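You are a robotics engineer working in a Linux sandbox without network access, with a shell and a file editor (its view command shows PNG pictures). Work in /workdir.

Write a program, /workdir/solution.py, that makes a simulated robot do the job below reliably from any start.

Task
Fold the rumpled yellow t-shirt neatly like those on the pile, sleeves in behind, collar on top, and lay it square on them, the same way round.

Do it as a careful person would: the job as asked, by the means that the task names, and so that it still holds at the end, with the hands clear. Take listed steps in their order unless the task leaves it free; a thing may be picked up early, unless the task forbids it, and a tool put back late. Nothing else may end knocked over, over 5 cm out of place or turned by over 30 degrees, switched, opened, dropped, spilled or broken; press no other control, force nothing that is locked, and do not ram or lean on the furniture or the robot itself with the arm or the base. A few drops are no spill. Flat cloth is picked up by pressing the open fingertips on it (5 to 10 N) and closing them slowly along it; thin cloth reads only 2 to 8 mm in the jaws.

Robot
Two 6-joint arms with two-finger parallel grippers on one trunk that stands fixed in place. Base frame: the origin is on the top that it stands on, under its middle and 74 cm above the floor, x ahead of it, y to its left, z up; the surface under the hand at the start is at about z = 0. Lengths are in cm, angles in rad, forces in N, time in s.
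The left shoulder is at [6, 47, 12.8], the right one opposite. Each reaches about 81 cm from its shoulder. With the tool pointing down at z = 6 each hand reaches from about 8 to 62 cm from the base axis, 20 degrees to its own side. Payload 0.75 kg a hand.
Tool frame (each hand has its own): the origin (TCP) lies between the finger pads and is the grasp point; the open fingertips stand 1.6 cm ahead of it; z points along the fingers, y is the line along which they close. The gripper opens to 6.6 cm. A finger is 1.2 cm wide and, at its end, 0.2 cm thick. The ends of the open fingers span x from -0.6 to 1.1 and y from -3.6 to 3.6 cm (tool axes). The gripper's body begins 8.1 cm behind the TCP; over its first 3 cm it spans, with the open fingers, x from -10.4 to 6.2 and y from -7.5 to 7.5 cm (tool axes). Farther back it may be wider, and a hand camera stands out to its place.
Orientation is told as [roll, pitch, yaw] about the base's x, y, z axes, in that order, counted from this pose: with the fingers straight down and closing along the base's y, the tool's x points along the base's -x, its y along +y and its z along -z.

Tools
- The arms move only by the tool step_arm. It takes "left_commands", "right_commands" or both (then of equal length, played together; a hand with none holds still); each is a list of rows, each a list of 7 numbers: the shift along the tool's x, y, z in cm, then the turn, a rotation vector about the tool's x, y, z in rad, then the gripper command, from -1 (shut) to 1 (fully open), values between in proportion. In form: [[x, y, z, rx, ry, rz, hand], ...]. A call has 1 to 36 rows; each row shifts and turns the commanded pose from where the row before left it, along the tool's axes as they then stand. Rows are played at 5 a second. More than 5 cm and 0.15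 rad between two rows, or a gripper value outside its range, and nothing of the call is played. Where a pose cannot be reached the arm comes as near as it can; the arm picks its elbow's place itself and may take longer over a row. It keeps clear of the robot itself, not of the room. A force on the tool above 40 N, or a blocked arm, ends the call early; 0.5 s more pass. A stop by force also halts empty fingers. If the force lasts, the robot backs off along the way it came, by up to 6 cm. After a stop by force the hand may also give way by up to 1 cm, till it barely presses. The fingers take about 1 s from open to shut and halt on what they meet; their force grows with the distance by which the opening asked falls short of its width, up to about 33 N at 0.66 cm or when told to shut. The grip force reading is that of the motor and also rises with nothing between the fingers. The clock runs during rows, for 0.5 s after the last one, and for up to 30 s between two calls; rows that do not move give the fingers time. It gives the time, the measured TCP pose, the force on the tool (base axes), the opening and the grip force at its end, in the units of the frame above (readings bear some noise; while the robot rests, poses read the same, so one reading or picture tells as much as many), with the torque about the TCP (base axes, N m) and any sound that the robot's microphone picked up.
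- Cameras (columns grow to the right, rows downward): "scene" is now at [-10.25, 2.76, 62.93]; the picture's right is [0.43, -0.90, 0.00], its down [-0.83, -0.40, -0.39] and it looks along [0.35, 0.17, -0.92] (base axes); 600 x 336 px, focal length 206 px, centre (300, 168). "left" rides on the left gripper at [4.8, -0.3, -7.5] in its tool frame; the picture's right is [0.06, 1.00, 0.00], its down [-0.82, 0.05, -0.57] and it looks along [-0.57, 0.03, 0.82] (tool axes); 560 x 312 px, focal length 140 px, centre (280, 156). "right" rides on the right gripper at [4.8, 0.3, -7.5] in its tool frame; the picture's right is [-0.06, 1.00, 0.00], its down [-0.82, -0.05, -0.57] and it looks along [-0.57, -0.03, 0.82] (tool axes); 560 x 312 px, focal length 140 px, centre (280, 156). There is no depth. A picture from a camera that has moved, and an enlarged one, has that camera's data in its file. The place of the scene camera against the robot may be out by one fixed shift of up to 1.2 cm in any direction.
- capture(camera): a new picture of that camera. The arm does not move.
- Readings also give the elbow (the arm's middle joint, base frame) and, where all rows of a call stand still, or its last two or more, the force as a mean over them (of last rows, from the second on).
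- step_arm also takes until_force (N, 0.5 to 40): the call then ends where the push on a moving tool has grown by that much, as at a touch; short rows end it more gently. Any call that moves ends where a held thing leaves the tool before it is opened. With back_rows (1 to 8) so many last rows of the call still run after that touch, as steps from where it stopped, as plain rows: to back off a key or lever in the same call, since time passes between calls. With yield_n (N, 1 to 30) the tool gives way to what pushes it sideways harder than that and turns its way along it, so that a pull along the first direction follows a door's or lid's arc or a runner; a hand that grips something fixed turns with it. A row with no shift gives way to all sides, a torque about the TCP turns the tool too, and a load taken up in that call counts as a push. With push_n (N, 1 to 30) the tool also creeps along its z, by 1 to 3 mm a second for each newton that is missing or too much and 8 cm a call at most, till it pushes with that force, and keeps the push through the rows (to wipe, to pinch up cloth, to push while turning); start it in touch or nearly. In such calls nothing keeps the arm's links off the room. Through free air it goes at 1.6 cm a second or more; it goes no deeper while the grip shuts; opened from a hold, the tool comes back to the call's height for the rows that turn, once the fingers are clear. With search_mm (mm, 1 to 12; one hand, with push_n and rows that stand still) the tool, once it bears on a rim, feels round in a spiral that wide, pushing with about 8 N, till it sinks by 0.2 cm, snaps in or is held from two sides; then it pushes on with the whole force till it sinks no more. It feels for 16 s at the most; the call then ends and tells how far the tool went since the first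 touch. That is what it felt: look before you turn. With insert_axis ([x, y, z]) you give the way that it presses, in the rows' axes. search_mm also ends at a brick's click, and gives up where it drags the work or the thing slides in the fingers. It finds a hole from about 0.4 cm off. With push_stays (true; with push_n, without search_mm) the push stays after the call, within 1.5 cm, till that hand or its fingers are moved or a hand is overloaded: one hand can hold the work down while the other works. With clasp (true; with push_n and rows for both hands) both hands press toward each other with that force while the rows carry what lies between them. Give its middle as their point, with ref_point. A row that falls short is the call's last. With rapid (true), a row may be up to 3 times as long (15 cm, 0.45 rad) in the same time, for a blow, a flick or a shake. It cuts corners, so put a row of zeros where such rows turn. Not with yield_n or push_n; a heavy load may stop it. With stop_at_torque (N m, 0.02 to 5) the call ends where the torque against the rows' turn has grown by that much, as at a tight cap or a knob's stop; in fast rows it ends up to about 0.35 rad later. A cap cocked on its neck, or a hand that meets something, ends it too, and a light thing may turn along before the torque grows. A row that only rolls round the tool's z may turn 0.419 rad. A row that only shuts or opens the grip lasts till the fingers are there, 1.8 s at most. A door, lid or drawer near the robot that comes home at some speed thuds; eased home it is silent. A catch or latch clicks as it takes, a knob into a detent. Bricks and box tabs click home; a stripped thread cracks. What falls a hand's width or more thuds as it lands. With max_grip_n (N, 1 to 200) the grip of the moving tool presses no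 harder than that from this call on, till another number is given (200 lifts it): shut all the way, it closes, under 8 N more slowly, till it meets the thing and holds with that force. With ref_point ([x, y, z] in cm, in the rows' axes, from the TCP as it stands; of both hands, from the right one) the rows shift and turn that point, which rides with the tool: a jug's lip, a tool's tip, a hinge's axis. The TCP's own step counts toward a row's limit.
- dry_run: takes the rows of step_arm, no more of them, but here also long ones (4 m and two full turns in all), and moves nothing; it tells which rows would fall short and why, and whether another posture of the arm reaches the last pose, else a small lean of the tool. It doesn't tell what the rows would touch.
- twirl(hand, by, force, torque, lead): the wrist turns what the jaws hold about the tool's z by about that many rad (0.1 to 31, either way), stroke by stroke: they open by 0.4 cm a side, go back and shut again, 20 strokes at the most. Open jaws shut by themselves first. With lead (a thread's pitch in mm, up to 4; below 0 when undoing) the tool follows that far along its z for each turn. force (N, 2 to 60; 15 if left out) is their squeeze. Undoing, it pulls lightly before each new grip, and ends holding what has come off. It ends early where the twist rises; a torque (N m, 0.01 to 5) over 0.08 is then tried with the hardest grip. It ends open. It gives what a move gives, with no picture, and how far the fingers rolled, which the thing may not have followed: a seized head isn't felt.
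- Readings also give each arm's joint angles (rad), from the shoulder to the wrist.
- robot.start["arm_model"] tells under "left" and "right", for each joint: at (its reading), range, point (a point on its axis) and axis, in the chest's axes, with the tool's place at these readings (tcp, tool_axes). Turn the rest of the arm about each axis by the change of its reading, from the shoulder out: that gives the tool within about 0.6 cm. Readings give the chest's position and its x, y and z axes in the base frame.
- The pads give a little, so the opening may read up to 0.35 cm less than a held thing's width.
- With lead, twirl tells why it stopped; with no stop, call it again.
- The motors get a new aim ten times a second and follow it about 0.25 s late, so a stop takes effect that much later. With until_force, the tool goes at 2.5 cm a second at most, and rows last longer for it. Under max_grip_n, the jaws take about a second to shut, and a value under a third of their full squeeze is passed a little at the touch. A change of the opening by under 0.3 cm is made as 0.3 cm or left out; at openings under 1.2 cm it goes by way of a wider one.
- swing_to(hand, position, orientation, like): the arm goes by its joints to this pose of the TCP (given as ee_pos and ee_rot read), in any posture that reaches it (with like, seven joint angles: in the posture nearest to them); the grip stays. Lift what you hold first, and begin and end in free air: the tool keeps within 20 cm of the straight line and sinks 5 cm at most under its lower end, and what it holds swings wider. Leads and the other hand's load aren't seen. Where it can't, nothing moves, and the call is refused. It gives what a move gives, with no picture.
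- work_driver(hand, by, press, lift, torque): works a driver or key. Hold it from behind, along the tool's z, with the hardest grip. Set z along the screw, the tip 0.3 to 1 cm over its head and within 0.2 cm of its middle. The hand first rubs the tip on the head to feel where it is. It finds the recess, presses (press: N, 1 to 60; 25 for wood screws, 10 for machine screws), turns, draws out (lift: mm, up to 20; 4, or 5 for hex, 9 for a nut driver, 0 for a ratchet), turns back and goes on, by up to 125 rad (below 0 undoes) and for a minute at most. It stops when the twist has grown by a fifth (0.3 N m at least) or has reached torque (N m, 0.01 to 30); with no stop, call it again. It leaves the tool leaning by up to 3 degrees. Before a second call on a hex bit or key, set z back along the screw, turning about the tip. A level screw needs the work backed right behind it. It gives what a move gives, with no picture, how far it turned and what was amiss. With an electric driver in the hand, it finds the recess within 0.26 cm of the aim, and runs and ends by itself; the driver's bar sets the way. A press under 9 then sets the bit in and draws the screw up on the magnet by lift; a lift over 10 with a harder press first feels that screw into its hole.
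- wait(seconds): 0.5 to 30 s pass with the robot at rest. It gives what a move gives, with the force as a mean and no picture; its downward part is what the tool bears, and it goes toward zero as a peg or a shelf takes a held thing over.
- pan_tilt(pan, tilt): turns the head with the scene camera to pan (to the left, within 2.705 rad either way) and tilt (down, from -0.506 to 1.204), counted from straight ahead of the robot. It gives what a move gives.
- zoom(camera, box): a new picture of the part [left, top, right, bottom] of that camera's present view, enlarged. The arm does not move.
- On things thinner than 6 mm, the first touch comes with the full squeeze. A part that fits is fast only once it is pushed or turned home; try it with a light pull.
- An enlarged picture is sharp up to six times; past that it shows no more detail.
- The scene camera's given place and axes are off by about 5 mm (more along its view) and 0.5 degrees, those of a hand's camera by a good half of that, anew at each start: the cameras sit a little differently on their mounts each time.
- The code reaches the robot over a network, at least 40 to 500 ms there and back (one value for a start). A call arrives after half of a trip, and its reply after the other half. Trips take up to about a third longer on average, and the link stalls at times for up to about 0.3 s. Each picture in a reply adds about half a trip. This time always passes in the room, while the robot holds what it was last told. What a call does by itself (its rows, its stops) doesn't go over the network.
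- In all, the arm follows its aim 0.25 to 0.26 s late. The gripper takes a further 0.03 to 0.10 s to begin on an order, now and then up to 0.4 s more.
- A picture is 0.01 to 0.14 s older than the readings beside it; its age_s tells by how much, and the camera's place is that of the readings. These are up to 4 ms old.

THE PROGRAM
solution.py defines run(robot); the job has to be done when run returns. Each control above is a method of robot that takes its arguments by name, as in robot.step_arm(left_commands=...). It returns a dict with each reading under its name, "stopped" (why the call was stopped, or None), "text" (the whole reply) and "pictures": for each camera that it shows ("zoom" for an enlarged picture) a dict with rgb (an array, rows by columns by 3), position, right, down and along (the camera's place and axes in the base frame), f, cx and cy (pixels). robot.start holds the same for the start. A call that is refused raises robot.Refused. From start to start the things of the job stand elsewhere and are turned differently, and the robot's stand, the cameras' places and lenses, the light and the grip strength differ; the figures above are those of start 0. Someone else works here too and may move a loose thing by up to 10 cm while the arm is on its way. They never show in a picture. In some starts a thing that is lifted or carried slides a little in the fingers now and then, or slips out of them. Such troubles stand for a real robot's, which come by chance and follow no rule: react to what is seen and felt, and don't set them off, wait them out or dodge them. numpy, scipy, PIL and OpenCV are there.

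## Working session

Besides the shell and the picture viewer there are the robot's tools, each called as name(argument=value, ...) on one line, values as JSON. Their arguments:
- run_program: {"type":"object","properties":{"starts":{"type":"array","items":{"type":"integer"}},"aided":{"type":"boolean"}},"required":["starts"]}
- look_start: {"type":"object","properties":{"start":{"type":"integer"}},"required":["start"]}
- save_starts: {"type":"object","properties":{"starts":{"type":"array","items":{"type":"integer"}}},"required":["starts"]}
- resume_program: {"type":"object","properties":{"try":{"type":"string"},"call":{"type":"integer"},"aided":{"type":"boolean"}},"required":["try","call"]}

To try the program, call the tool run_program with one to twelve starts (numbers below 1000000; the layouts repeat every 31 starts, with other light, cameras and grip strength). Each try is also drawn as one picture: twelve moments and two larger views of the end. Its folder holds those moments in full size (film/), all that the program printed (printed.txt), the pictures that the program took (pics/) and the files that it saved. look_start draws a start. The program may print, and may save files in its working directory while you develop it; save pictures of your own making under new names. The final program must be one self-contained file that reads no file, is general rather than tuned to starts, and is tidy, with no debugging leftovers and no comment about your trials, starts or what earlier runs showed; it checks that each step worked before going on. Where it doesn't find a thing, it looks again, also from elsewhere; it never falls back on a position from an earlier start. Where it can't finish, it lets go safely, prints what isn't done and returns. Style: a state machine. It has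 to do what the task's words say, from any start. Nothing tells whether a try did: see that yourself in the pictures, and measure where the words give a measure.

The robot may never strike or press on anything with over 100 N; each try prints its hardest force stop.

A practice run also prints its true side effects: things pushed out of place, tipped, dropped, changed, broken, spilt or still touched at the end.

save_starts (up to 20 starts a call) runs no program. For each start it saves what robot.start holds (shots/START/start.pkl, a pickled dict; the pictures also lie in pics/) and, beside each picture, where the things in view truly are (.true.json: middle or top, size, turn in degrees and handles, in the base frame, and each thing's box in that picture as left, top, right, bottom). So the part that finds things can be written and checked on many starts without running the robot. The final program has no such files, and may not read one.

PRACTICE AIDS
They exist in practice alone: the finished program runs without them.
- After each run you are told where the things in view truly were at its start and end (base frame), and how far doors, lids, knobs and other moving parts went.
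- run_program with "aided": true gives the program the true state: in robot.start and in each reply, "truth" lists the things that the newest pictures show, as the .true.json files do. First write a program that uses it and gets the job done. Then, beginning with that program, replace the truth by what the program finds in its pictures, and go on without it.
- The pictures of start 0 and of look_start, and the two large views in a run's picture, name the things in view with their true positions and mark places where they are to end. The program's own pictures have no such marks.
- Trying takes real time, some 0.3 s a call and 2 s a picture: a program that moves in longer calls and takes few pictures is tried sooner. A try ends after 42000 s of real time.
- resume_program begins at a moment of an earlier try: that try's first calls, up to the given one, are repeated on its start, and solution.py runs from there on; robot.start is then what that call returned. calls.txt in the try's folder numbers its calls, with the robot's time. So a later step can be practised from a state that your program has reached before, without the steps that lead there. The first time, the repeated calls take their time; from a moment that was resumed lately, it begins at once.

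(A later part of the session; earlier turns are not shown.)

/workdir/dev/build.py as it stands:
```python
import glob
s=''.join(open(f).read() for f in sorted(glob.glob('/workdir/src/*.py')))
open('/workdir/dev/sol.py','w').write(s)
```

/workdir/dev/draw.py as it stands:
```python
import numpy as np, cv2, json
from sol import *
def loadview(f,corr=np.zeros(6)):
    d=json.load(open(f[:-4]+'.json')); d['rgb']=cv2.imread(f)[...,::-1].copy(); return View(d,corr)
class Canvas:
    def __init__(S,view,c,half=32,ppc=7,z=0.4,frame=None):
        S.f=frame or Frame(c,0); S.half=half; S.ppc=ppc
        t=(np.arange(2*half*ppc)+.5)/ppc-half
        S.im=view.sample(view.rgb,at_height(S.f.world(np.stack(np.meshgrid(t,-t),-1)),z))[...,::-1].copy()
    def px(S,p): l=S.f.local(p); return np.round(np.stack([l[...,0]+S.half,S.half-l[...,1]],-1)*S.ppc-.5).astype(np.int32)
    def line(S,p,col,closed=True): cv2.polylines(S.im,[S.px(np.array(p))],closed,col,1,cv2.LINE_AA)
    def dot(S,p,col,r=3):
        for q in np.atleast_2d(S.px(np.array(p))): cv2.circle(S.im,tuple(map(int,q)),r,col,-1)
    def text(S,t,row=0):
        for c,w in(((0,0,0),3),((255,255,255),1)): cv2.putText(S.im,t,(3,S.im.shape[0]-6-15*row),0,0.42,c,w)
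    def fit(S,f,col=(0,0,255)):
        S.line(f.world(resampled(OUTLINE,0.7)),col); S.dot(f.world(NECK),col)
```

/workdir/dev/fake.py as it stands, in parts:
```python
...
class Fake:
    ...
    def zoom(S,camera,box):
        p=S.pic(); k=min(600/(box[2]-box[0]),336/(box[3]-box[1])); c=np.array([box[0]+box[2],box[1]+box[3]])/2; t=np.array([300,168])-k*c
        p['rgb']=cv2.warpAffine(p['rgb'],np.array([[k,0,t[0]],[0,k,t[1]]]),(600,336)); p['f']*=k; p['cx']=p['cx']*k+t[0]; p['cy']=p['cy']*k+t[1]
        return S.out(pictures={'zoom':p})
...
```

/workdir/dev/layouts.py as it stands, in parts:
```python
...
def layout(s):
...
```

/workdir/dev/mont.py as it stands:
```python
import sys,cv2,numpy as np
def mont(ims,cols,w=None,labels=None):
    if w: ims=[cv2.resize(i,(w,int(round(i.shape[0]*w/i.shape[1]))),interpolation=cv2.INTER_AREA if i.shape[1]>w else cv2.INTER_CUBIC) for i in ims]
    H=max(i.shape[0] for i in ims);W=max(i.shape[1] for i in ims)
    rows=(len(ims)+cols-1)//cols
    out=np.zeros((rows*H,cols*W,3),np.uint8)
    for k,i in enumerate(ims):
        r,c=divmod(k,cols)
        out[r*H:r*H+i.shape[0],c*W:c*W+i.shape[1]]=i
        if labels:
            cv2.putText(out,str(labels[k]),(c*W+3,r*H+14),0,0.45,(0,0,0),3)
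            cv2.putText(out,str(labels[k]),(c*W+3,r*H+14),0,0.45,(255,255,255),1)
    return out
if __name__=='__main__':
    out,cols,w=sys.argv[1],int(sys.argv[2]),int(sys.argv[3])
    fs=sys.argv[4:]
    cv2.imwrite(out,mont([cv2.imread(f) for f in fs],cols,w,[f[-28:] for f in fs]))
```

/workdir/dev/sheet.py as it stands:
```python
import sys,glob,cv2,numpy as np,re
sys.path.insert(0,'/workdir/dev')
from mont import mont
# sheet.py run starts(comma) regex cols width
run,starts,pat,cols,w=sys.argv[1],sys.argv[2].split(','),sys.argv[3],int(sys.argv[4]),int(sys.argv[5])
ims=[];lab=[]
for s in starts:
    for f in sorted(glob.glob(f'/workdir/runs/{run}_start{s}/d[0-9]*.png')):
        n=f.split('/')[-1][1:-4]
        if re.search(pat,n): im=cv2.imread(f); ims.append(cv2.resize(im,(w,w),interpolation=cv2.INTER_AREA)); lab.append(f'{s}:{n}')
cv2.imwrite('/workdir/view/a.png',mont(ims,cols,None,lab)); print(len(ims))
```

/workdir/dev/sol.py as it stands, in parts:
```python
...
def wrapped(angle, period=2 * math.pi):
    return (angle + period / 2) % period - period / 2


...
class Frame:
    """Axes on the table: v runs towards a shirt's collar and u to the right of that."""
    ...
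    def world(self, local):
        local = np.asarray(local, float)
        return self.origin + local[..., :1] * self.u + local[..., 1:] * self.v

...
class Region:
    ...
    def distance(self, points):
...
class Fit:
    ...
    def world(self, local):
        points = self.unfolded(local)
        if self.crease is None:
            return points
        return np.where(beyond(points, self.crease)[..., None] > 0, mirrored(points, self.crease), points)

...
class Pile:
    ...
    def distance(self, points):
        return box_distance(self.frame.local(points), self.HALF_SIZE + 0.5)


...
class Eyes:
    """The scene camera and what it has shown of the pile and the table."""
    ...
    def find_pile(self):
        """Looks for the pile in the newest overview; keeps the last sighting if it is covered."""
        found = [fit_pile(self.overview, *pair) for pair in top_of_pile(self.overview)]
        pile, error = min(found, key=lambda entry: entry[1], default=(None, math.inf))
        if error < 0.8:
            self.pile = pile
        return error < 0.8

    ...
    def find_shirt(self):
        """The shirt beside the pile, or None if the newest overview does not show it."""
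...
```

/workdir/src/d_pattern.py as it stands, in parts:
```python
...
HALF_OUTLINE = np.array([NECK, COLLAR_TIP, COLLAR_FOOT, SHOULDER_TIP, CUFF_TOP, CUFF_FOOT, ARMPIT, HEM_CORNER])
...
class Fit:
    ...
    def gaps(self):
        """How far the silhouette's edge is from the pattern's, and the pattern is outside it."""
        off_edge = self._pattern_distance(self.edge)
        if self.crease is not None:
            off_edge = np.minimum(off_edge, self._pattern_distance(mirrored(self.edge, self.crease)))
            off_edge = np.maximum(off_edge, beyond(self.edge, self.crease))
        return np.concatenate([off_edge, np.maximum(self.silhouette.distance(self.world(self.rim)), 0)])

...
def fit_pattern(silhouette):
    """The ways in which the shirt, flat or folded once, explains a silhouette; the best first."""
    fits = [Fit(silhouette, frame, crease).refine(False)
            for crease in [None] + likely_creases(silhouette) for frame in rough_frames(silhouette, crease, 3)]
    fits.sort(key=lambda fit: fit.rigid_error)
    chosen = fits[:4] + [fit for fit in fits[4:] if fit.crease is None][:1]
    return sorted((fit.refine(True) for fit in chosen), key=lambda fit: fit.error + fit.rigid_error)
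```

View /workdir/view/b.png

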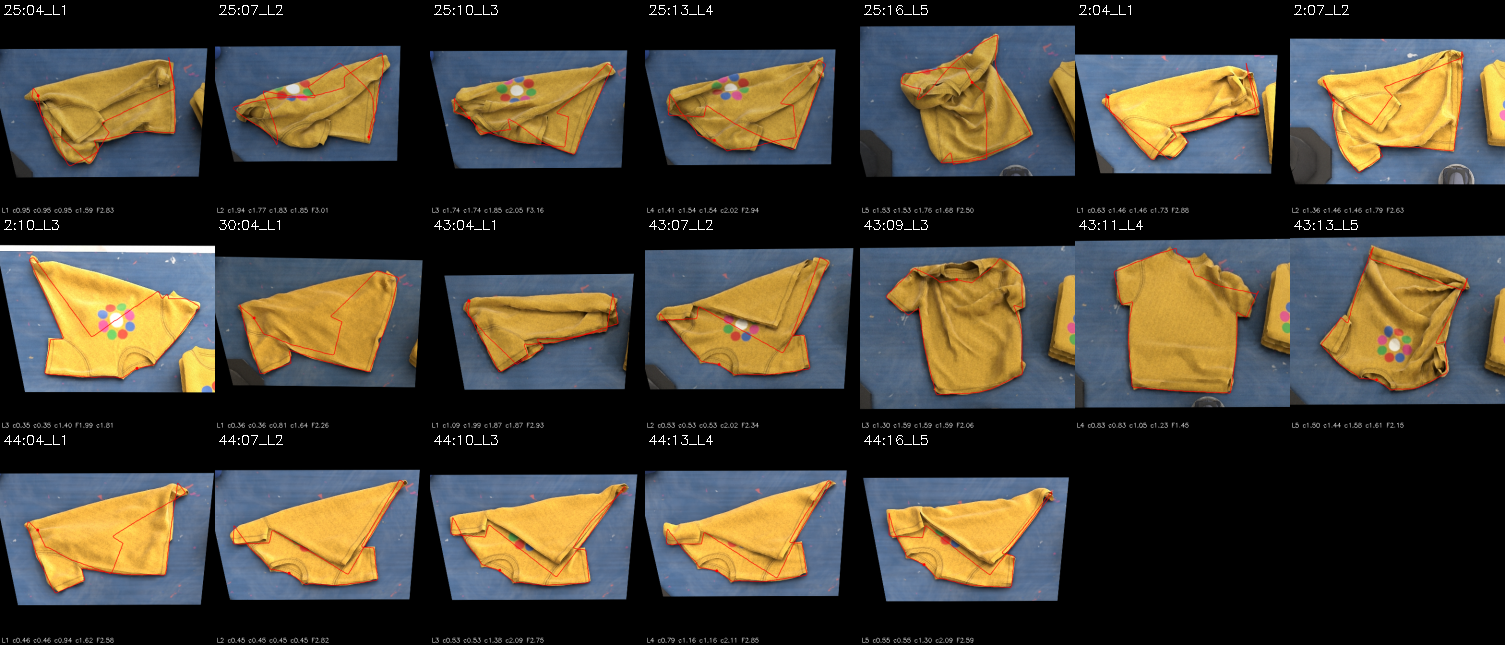

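View /workdir/view/a.png

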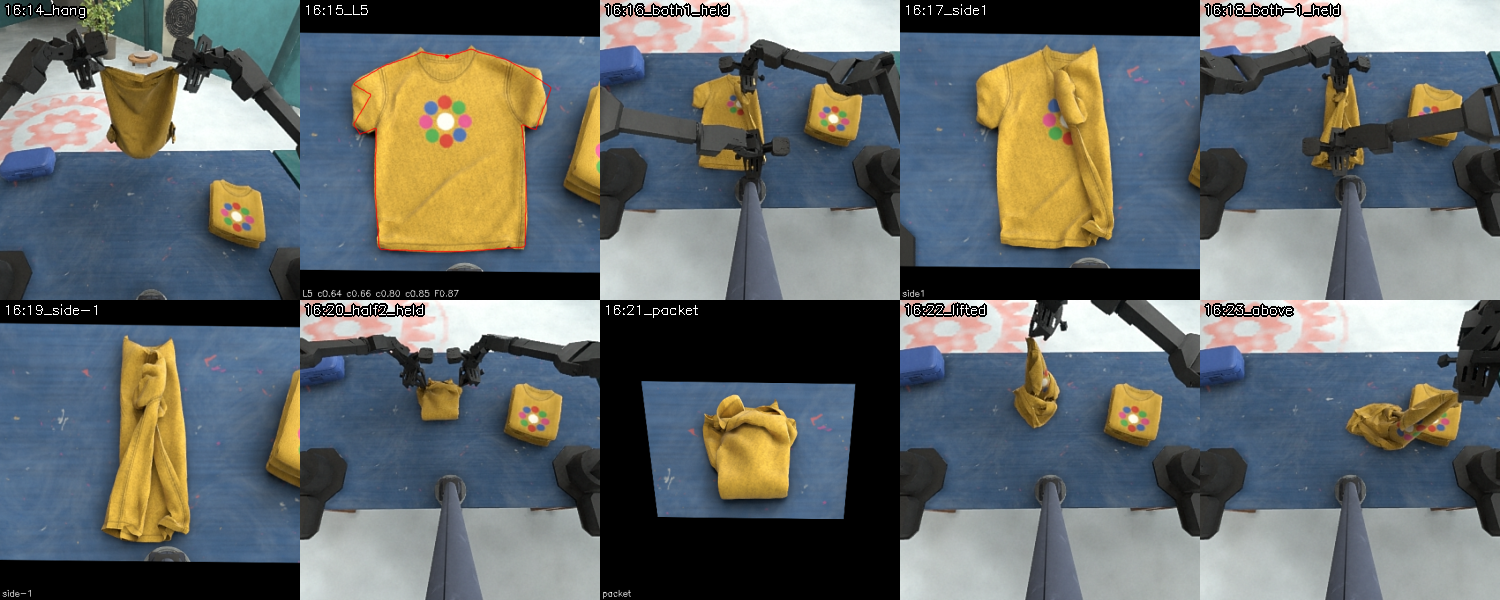

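```bash
cd /workdir
python - <<'E'
import sys; sys.path.insert(0,'dev')
import layouts; from sol import *
rows=[]
for s in range(31):
    (c,yaw),far,box=layouts.layout(s); F=Frame(c,np.radians(yaw+90)); side='left' if c[1]<0 else 'right'
    d=lambda v:min(np.linalg.norm(F.world((u,v))-SHOULDER[side][:2]) for u in(-7,7))
    rows.append(f'{s:2d} ({c[0]:4.1f},{c[1]:5.1f}) a={np.degrees(wrapped(F.angle)):4.0f} far={far} collar={d(9.5):.0f} fold={d(-9.5):.0f}')
for i in range(0,31,2): print(' | '.join(rows[i:i+2]))
E
grep -h -A3 "hang\|Setback" runs/007_start30/log.txt | cut -c1-180 | tail -5;  for s in 30 19 17 2; do grep -B8 "Traceback" runs/007_start$s/log.txt | cut -c1-190 | tail -3; grep -A12 Traceback runs/007_start$s/log.txt | grep "exp7.py" | tail -1; done; grep -h "pinch" runs/007_start*/log.txt | grep -o "w=[0-9.]*" | sort | uniq -c | tr '\n' ' '
```

```text
 0 (23.4, -9.1) a=  -1 far=65 collar=56 fold=50 |  1 (11.2, 22.4) a=-164 far=35 collar=60 fold=67
 2 (22.8,-16.9) a=   4 far=65 collar=62 fold=58 |  3 (13.4, 23.1) a=-180 far=40 collar=63 fold=65
 4 (23.5,-18.7) a= -22 far=65 collar=69 fold=57 |  5 (22.7,-22.1) a=  32 far=65 collar=62 fold=68
 6 (23.8,-20.0) a= -27 far=65 collar=71 fold=58 |  7 (10.9,-20.9) a= -32 far=60 collar=69 fold=57
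 8 (23.0,-24.3) a= -24 far=60 collar=74 fold=62 |  9 (26.7,-23.2) a=  17 far=65 collar=67 fold=67
10 (20.1, 16.8) a=-154 far=40 collar=54 fold=67 | 11 (19.9,-13.5) a=  17 far=65 collar=55 fold=57
12 (30.0,-26.0) a= -12 far=65 collar=76 fold=66 | 13 (28.6,-32.8) a=  33 far=65 collar=74 fold=80
14 (29.6,-24.9) a=   8 far=65 collar=71 fold=68 | 15 (14.0,-22.6) a=   2 far=65 collar=65 fold=63
16 (29.3,-32.1) a= -19 far=65 collar=83 fold=71 | 17 (28.7,-29.3) a= -30 far=65 collar=83 fold=68
18 ( 2.0, 21.5) a= 165 far=35 collar=66 fold=59 | 19 ( 5.6,-21.7) a=  -6 far=55 collar=63 fold=61
20 (26.3,-25.1) a= -25 far=65 collar=77 fold=63 | 21 (10.8,-20.8) a=  16 far=55 collar=60 fold=64
22 (18.1,-24.2) a= -18 far=60 collar=71 fold=62 | 23 (23.3,  7.8) a= 179 far=40 collar=49 fold=55
24 (13.9,-23.2) a=  -2 far=65 collar=66 fold=63 | 25 (24.6,-21.5) a=  22 far=60 collar=63 fold=66
26 (10.7,-20.7) a=  30 far=60 collar=58 fold=67 | 27 (17.5,-22.7) a=  -7 far=65 collar=68 fold=62
28 (21.9,-14.8) a=  25 far=60 collar=56 fold=60 | 29 ( 6.2,-21.8) a=   1 far=60 collar=62 fold=63
30 (20.6,-18.9) a= -30 far=60 collar=70 fold=56
  File "/workdir/dev/exp7.py", line 200, in run
    try: X(robot,{**BASE,**VAR.get(no,{})}).run()
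--
    raise Setback(f"the {side} hand fell short of its pose")
sol.Setback: the left hand fell short of its pose
   d 25.900000000000002 turn -87.92924244780468 k -1
[44] 97s/1802 hang | l [59.9 17.7 45. ] e=[ 0.  -0.5  0. ] F=[-4.9  1.1 -1.7] w=0.16 | r [53.5 -6.  43.2] e=[ 0.3  0.8 -1.8] F=[7.7 7.3 5.8] w=0.2
Traceback (most recent call last):
  File "/workdir/dev/exp7.py", line 109, in spread
   d 22.3 turn -60.27609227017793 k 1
[69] 147s/2789 hang | l [ 2.9 15.8 42. ] e=[ 0.2 -1.3 -0.5] F=[-0.5 -5.9  6.1] w=0.35 | r [ 5.4 -4.5 39.7] e=[ 2.7  0.6 -2.8] F=[ 4.8  2.1 -2.1] w=0.34
Traceback (most recent call last):
  File "/workdir/dev/exp7.py", line 109, in spread
   d 25.900000000000002 turn 50.55493355148849 k -1
[94] 183s/4166 hang | l [57.6 17.6 44.6] e=[ 0.3  0.2 -0.4] F=[1.2 0.5 2.1] w=0.37 | r [57.1 -8.2 43.7] e=[-0.2  0.2 -1.3] F=[-6.7 -6.  -5.9] w=0.34
Traceback (most recent call last):
  File "/workdir/dev/exp7.py", line 109, in spread
[98] 190s/3790 laid | l [17.2 31.9  0.9] e=[ 0.1  2.6 -0.6] F=[ 9.3 25.7 -7.2] w=0.4 | r [ 9.2 10.9  1.6] e=[-0.5 -0.6  0.1] F=[ -7.1 -33.8  11.3] w=0.37
   STOP 99 stopped in row 1 (right hand): the force on the tool passed its limit at 46 N (the readings are from after the stop) (hand on the other arm); the commanded pose is now the measure
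Traceback (most recent call last):
  File "/workdir/dev/exp7.py", line 112, in release
      1 w=0.0       1 w=0.14       4 w=0.2       6 w=0.22       2 w=0.25       1 w=0.26       6 w=0.28       4 w=0.29       5 w=0.3       3 w=0.31       6 w=0.32      10 w=0.33       4 w=0.34       6 w=0.35       9 w=0.37       4 w=0.38       6 w=0.39       1 w=0.4       5 w=0.41       5 w=0.42       4 w=0.43       5 w=0.44       5 w=0.45       3 w=0.46       1 w=0.47       3 w=0.48       3 w=0.5       1 w=0.51       2 w=0.52       4 w=0.53       1 w=0.54       1 w=0.61       2 w=0.63       1 w=0.64       2 w=0.73       1 w=0.75       1 w=0.77       2 w=0.81       1 w=0.83       1 w=0.88       1 w=4.5 
```

```bash
cd /workdir; python - <<'E'
import sys; sys.path.insert(0,'dev')
from mont import mont; import cv2,glob
fs=['runs/007_start12/d09_L3.png','runs/007_start16/d15_L5.png','runs/007_start43/d11_L4.png','runs/007_start12/d15_s1.png','runs/007_start12/d19_side-1.png','runs/007_start16/d19_side-1.png']
ims=[cv2.imread(f)[30:-20,30:-20] for f in fs]
cv2.imwrite('view/a.png',mont(ims,3,450))
E
```

```text
(no output)
```

View /workdir/view/a.png

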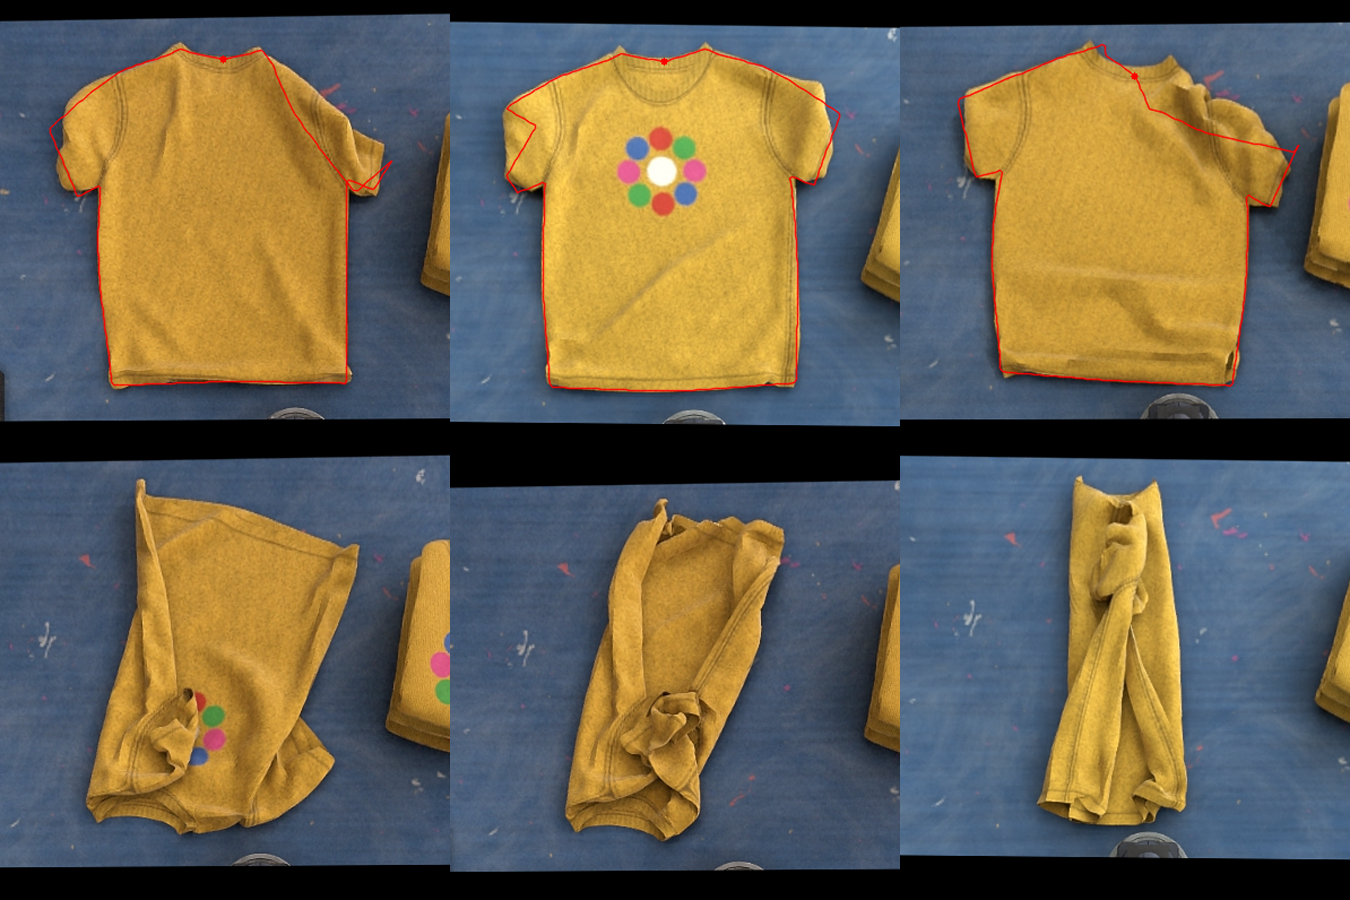

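```bash
cd /workdir; python - <<'E'
import re,glob
for s in (12,13,14,16,17,5,19,25,2,30,43,44):
    L=open(f'runs/007_start{s}/log.txt').read().split('\n'); o=f'{s}: '; st=[]
    for l in L:
        if 'pinch tip' in l or 'pinch low' in l: o+=l.split()[3][0]+re.findall(r'w=([\d.]+)',l)[0]+' '
        if l.startswith('   d ') and 'turn' not in l: d=float(l.split()[1])
        m=re.match(r'   stretch cmd=(\S+) meas=(\S+) f=(\S+),(\S+)',l)
        if m: st.append([float(x) for x in m.groups()])
        if 'laid' in l and st: o+=f'd{d:.0f}>{st[-1][1]:.0f}(f{(st[-1][2]+st[-1][3])/2:.0f}) | '; st=[]
    print(o)
E
python dev/sheet.py 007 12,13,14,16,19,30,43,44,2 '01_L0|02_trail' 6 250
```

```text
12: t0.44 l0.44 d36>40(f6) | t0.44 l0.37 d44>46(f7) | 
13: t0.53 l0.29 d36>40(f8) | t0.29 l0.22 d37>42(f6) | t0.33 l0.4 d42>47(f6) | t0.35 l0.46 d44>49(f7) | 
14: t0.43 l0.5 d35>40(f10) | t0.22 l0.34 d45>50(f7) | 
16: t0.42 l0.45 d32>36(f6) | t0.48 l0.73 d32>37(f7) | t0.5 l0.28 d39>44(f5) | t0.53 l0.34 d37>42(f6) | 
17: t0.43 l0.54 d34>39(f8) | t0.46 l0.48 d28>33(f7) | t0.64 l0.61 d35>40(f7) | 
5: t0.28 l0.32 d42>46(f8) | t0.38 l0.38 d39>43(f7) | t0.45 l0.32 d36>40(f7) | t0.45 l0.32 d39>44(f7) | t0.73 l0.28 d41>46(f6) | t0.77 l0.32 d37>42(f6) | 
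19: t4.5 l0.32 d19>23(f8) | t0.46 l0.88 d43>47(f6) | 
25: t0.52 l0.3 d33>38(f7) | t0.22 l0.41 d43>48(f6) | t0.37 l0.41 d42>47(f6) | t0.3 l0.33 d39>44(f6) | t0.22 l0.33 d31>36(f10) | t0.63 l0.37 d29>34(f10) | 
2: t0.53 l0.5 d34>39(f8) | t0.37 l0.22 d33>38(f7) | t0.53 l0.28 d44>48(f9) | 
30: t0.47 l0.29 d37>41(f7) | 
43: t0.41 l0.44 d35>39(f9) | t0.39 l0.32 d45>50(f7) | t0.39 l0.35 d45>50(f7) | 
44: t0.44 l0.37 d38>43(f6) | t0.37 l0.29 d45>50(f6) | t0.35 l0.31 d48>53(f7) | t0.51 l0.33 d45>50(f7) | t0.42 l0.35 d47>52(f8) | t0.48 l0.35 d45>50(f7) | 
18
```

View /workdir/view/a.png

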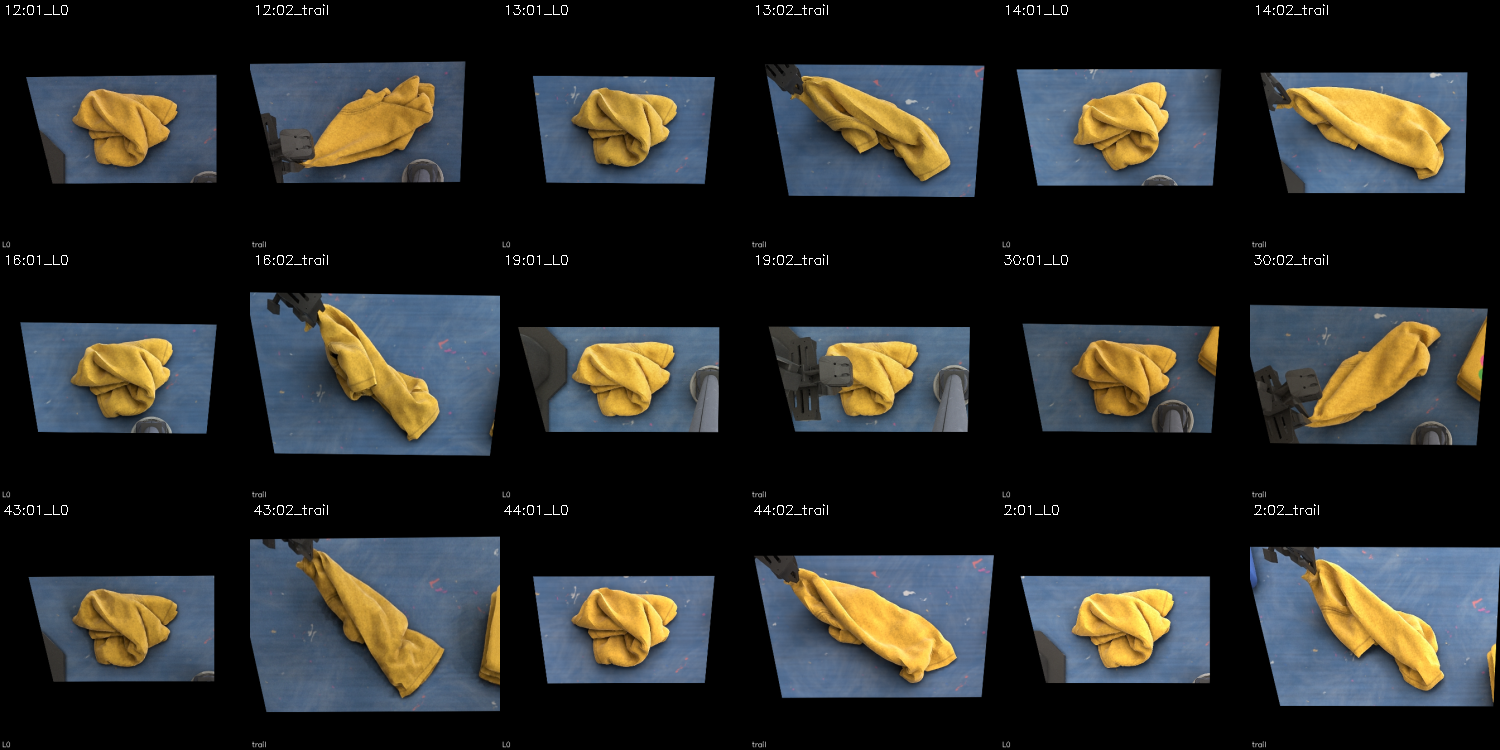

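```bash
cd /workdir; ls runs/007_start30/film | head -20 | tr '\n' ' '; python - <<'E'
import sys; sys.path.insert(0,'dev')
from mont import mont; import cv2,glob
ims=[]
for s in (30,17,19,2):
    f=sorted(glob.glob(f'runs/007_start{s}/film/*'))[-1]; ims.append(cv2.imread(f)); print(f)
cv2.imwrite('view/a.png',mont(ims,2,560))
E
```

```text
00_0s.png 01_10s.png 02_14s.png 03_28s.png 04_39s.png 05_54s.png 06_59s.png 07_70s.png 08_78s.png 09_92s.png 10_99s.png 11_108s.png runs/007_start30/film/11_108s.png
runs/007_start17/film/11_194s.png
runs/007_start19/film/11_157s.png
runs/007_start2/film/11_191s.png
```

View /workdir/view/a.png

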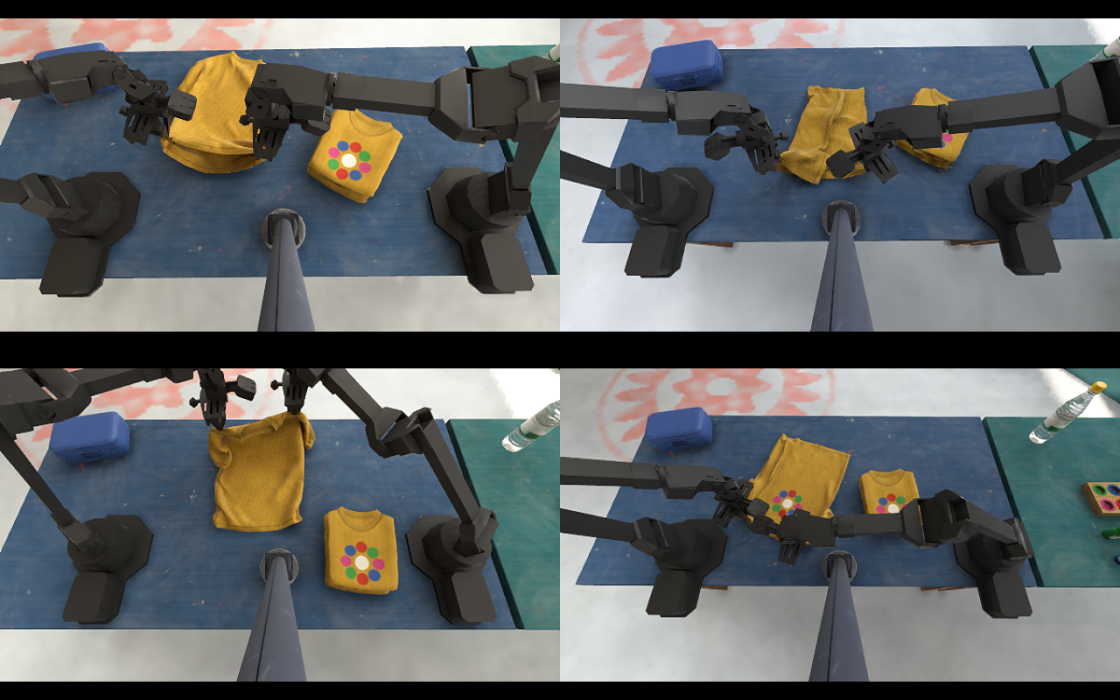

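```bash
cd /workdir; cat > dev/mkset.py <<'E'
import sys,re,glob,pickle,os; sys.path.insert(0,'/workdir/dev')
from draw import *
out=[]
for d in sorted(glob.glob(f'/workdir/runs/{sys.argv[1]}_start*')):
    L=open(d+'/log.txt').read().split('\n'); c=np.zeros(6); c[:3]=[float(x) for x in re.findall(r'\[(.*)\]',L[0])[0].split()][:3]
    sc=sorted(glob.glob(d+'/pics/*scene.png')); zs=sorted(glob.glob(d+'/pics/*zoom.png')); num=lambda f:int(os.path.basename(f)[:3])
    for l in L:
        m=re.match(r'\[(\d+)\] \d+s look (L\d+) area=\d+ (.*)',l)
        if not m: continue
        n=int(m[1]); z=[f for f in zs if num(f)==n][0]; s=[f for f in sc if num(f)<n][-1]
        E=Eyes(None); E.correction=c; E.overview=loadview(s,c); E.find_pile(); E.close_up=lambda *a:loadview(z,c)
        out.append((d.split('start')[1]+m[2],E.find_shirt(),eval(m[3]),E.pile))
pickle.dump(out,open(f'/workdir/dev/set{sys.argv[1]}.pkl','wb')); print(len(out))
E
python dev/mkset.py 007
python - <<'E'
s=open('/workdir/src/d_pattern.py').read()
s+='''

class Body:
    """The trunk of a shirt that lies spread out, fitted without regard to the sleeves."""

    HEM = np.array([(u, 0.0) for u in np.linspace(-13, 13, 11)])
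    FLANKS = np.array([(u, v) for u in (-15.3, 15.3) for v in np.linspace(2, 21, 8)])
    TOP = np.array([(u, np.interp(abs(u), *HALF_OUTLINE[:4].T)) for u in np.linspace(-11, 11, 12)])
    RIM = np.vstack([HEM, FLANKS, TOP])

    def __init__(self, silhouette):
        def residuals(values):
            self.frame = Frame(values[:2], values[2] / 20)
            self.strain = values[3:] / 20
            return np.concatenate([silhouette.distance(self.world(self.RIM)), 0.8 * values[3:]])

        starts = [np.array([*Frame(silhouette.centre, angle).world((0, -v)), 20 * angle, 0, 0, 0])
                  for angle in np.radians(np.arange(0, 360, 10)) for v in (21, 24)]
        starts.sort(key=lambda values: np.minimum(np.abs(residuals(values)), 4).sum())
        best = min((least_squares(residuals, start, loss="soft_l1", f_scale=0.5, max_nfev=30) for start in starts[:8]),
                   key=lambda result: result.cost)
        self.gaps = residuals(best.x)[:len(self.RIM)]
        self.error = float(np.sqrt(np.mean(self.gaps ** 2)))

    def world(self, local):
        across, along, shear = self.strain
        return self.frame.world(np.asarray(local, float) @ np.array([[1 + across, shear], [0, 1 + along]]))
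'''
open('/workdir/src/d_pattern.py','w').write(s)
E
python dev/build.py; cat > dev/t_fit.py <<'E'
import sys,pickle,time; sys.path.insert(0,'/workdir/dev')
from draw import *
np.set_printoptions(precision=2,suppress=True)
S=pickle.load(open('dev/set007.pkl','rb')); R=[]
for name,sight,T,pile in S:
    sil=sight.silhouette; t0=time.time(); fits=fit_pattern(sil) if sil.area>450 else []; t1=time.time(); b=Body(sil); R.append((fits,b))
    if b.error<1.6: print(name,f'area {sil.area:.0f} err {b.error:.2f} hem {np.abs(b.gaps[:11]).max():.1f} fl {np.abs(b.gaps[11:27]).max():.1f} top {np.abs(b.gaps[27:]).max():.1f}',b.strain,f'{t1-t0:.1f} {time.time()-t1:.1f}')
pickle.dump(R,open('dev/fits007.pkl','wb'))
E
python dev/t_fit.py
```

```text
Traceback (most recent call last):
  File "/workdir/dev/mkset.py", line 10, in <module>
    n=int(m[1]); z=[f for f in zs if num(f)==n][0]; s=[f for f in sc if num(f)<n][-1]
                   ~~~~~~~~~~~~~~~~~~~~~~~~~~~~^^^
IndexError: list index out of range
Traceback (most recent call last):
  File "/workdir/dev/t_fit.py", line 4, in <module>
    S=pickle.load(open('dev/set007.pkl','rb')); R=[]
                  ~~~~^^^^^^^^^^^^^^^^^^^^^^^
FileNotFoundError: [Errno 2] No such file or directory: 'dev/set007.pkl'
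```

```bash
cd /workdir; ls; ls src dev; wc -l src/*.py dev/exp7.py; ls runs/007_start12 | head -50; ls runs/007_start12/pics | head -30
```

```text
dev
pics
runs
shots
solution.py
src
start0
view
dev:
__pycache__
build.py
corr.pkl
draw.py
exp7.py
fake.py
layouts.py
lib.py
mkset.py
mont.py
sheet.py
sol.py
t_cal.py
t_fit.py
t_tab.py
tipcal.py

src:
a_geometry.py
b_motion.py
c_vision.py
d_pattern.py
e_room.py
f_plan.py
g_hands.py
  138 src/a_geometry.py
  149 src/b_motion.py
  116 src/c_vision.py
  158 src/d_pattern.py
  176 src/e_room.py
   96 src/f_plan.py
   76 src/g_hands.py
  202 dev/exp7.py
 1111 total
calls.txt
d01_L0.png
d02_trail.png
d03_stretch.png
d04_L1.png
d05_trail.png
d06_stretch.png
d07_L2.png
d08_hang.png
d09_L3.png
d10_hang.png
d11_L4.png
d12_hang.png
d13_L5.png
d14_s1_held.png
d15_s1.png
d16_h1_held.png
d17_h1.png
d18_both-1_held.png
d19_side-1.png
d20_half2_held.png
d21_packet.png
d22_lifted.png
d23_above.png
d24_onpile.png
d25_end.png
film
film.png
log.txt
pics
printed.txt
solution.py
000_left.json
000_left.png
000_right.json
000_right.png
000_scene.json
000_scene.png
003_scene.json
003_scene.png
005_zoom.json
005_zoom.png
006_zoom.json
006_zoom.png
009_zoom.json
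009_zoom.png
010_zoom.json
010_zoom.png
012_scene.json
012_scene.png
013_scene.json
013_scene.png
014_zoom.json
014_zoom.png
023_scene.json
023_scene.png
024_zoom.json
024_zoom.png
036_scene.json
036_scene.png
043_scene.json
043_scene.png
```

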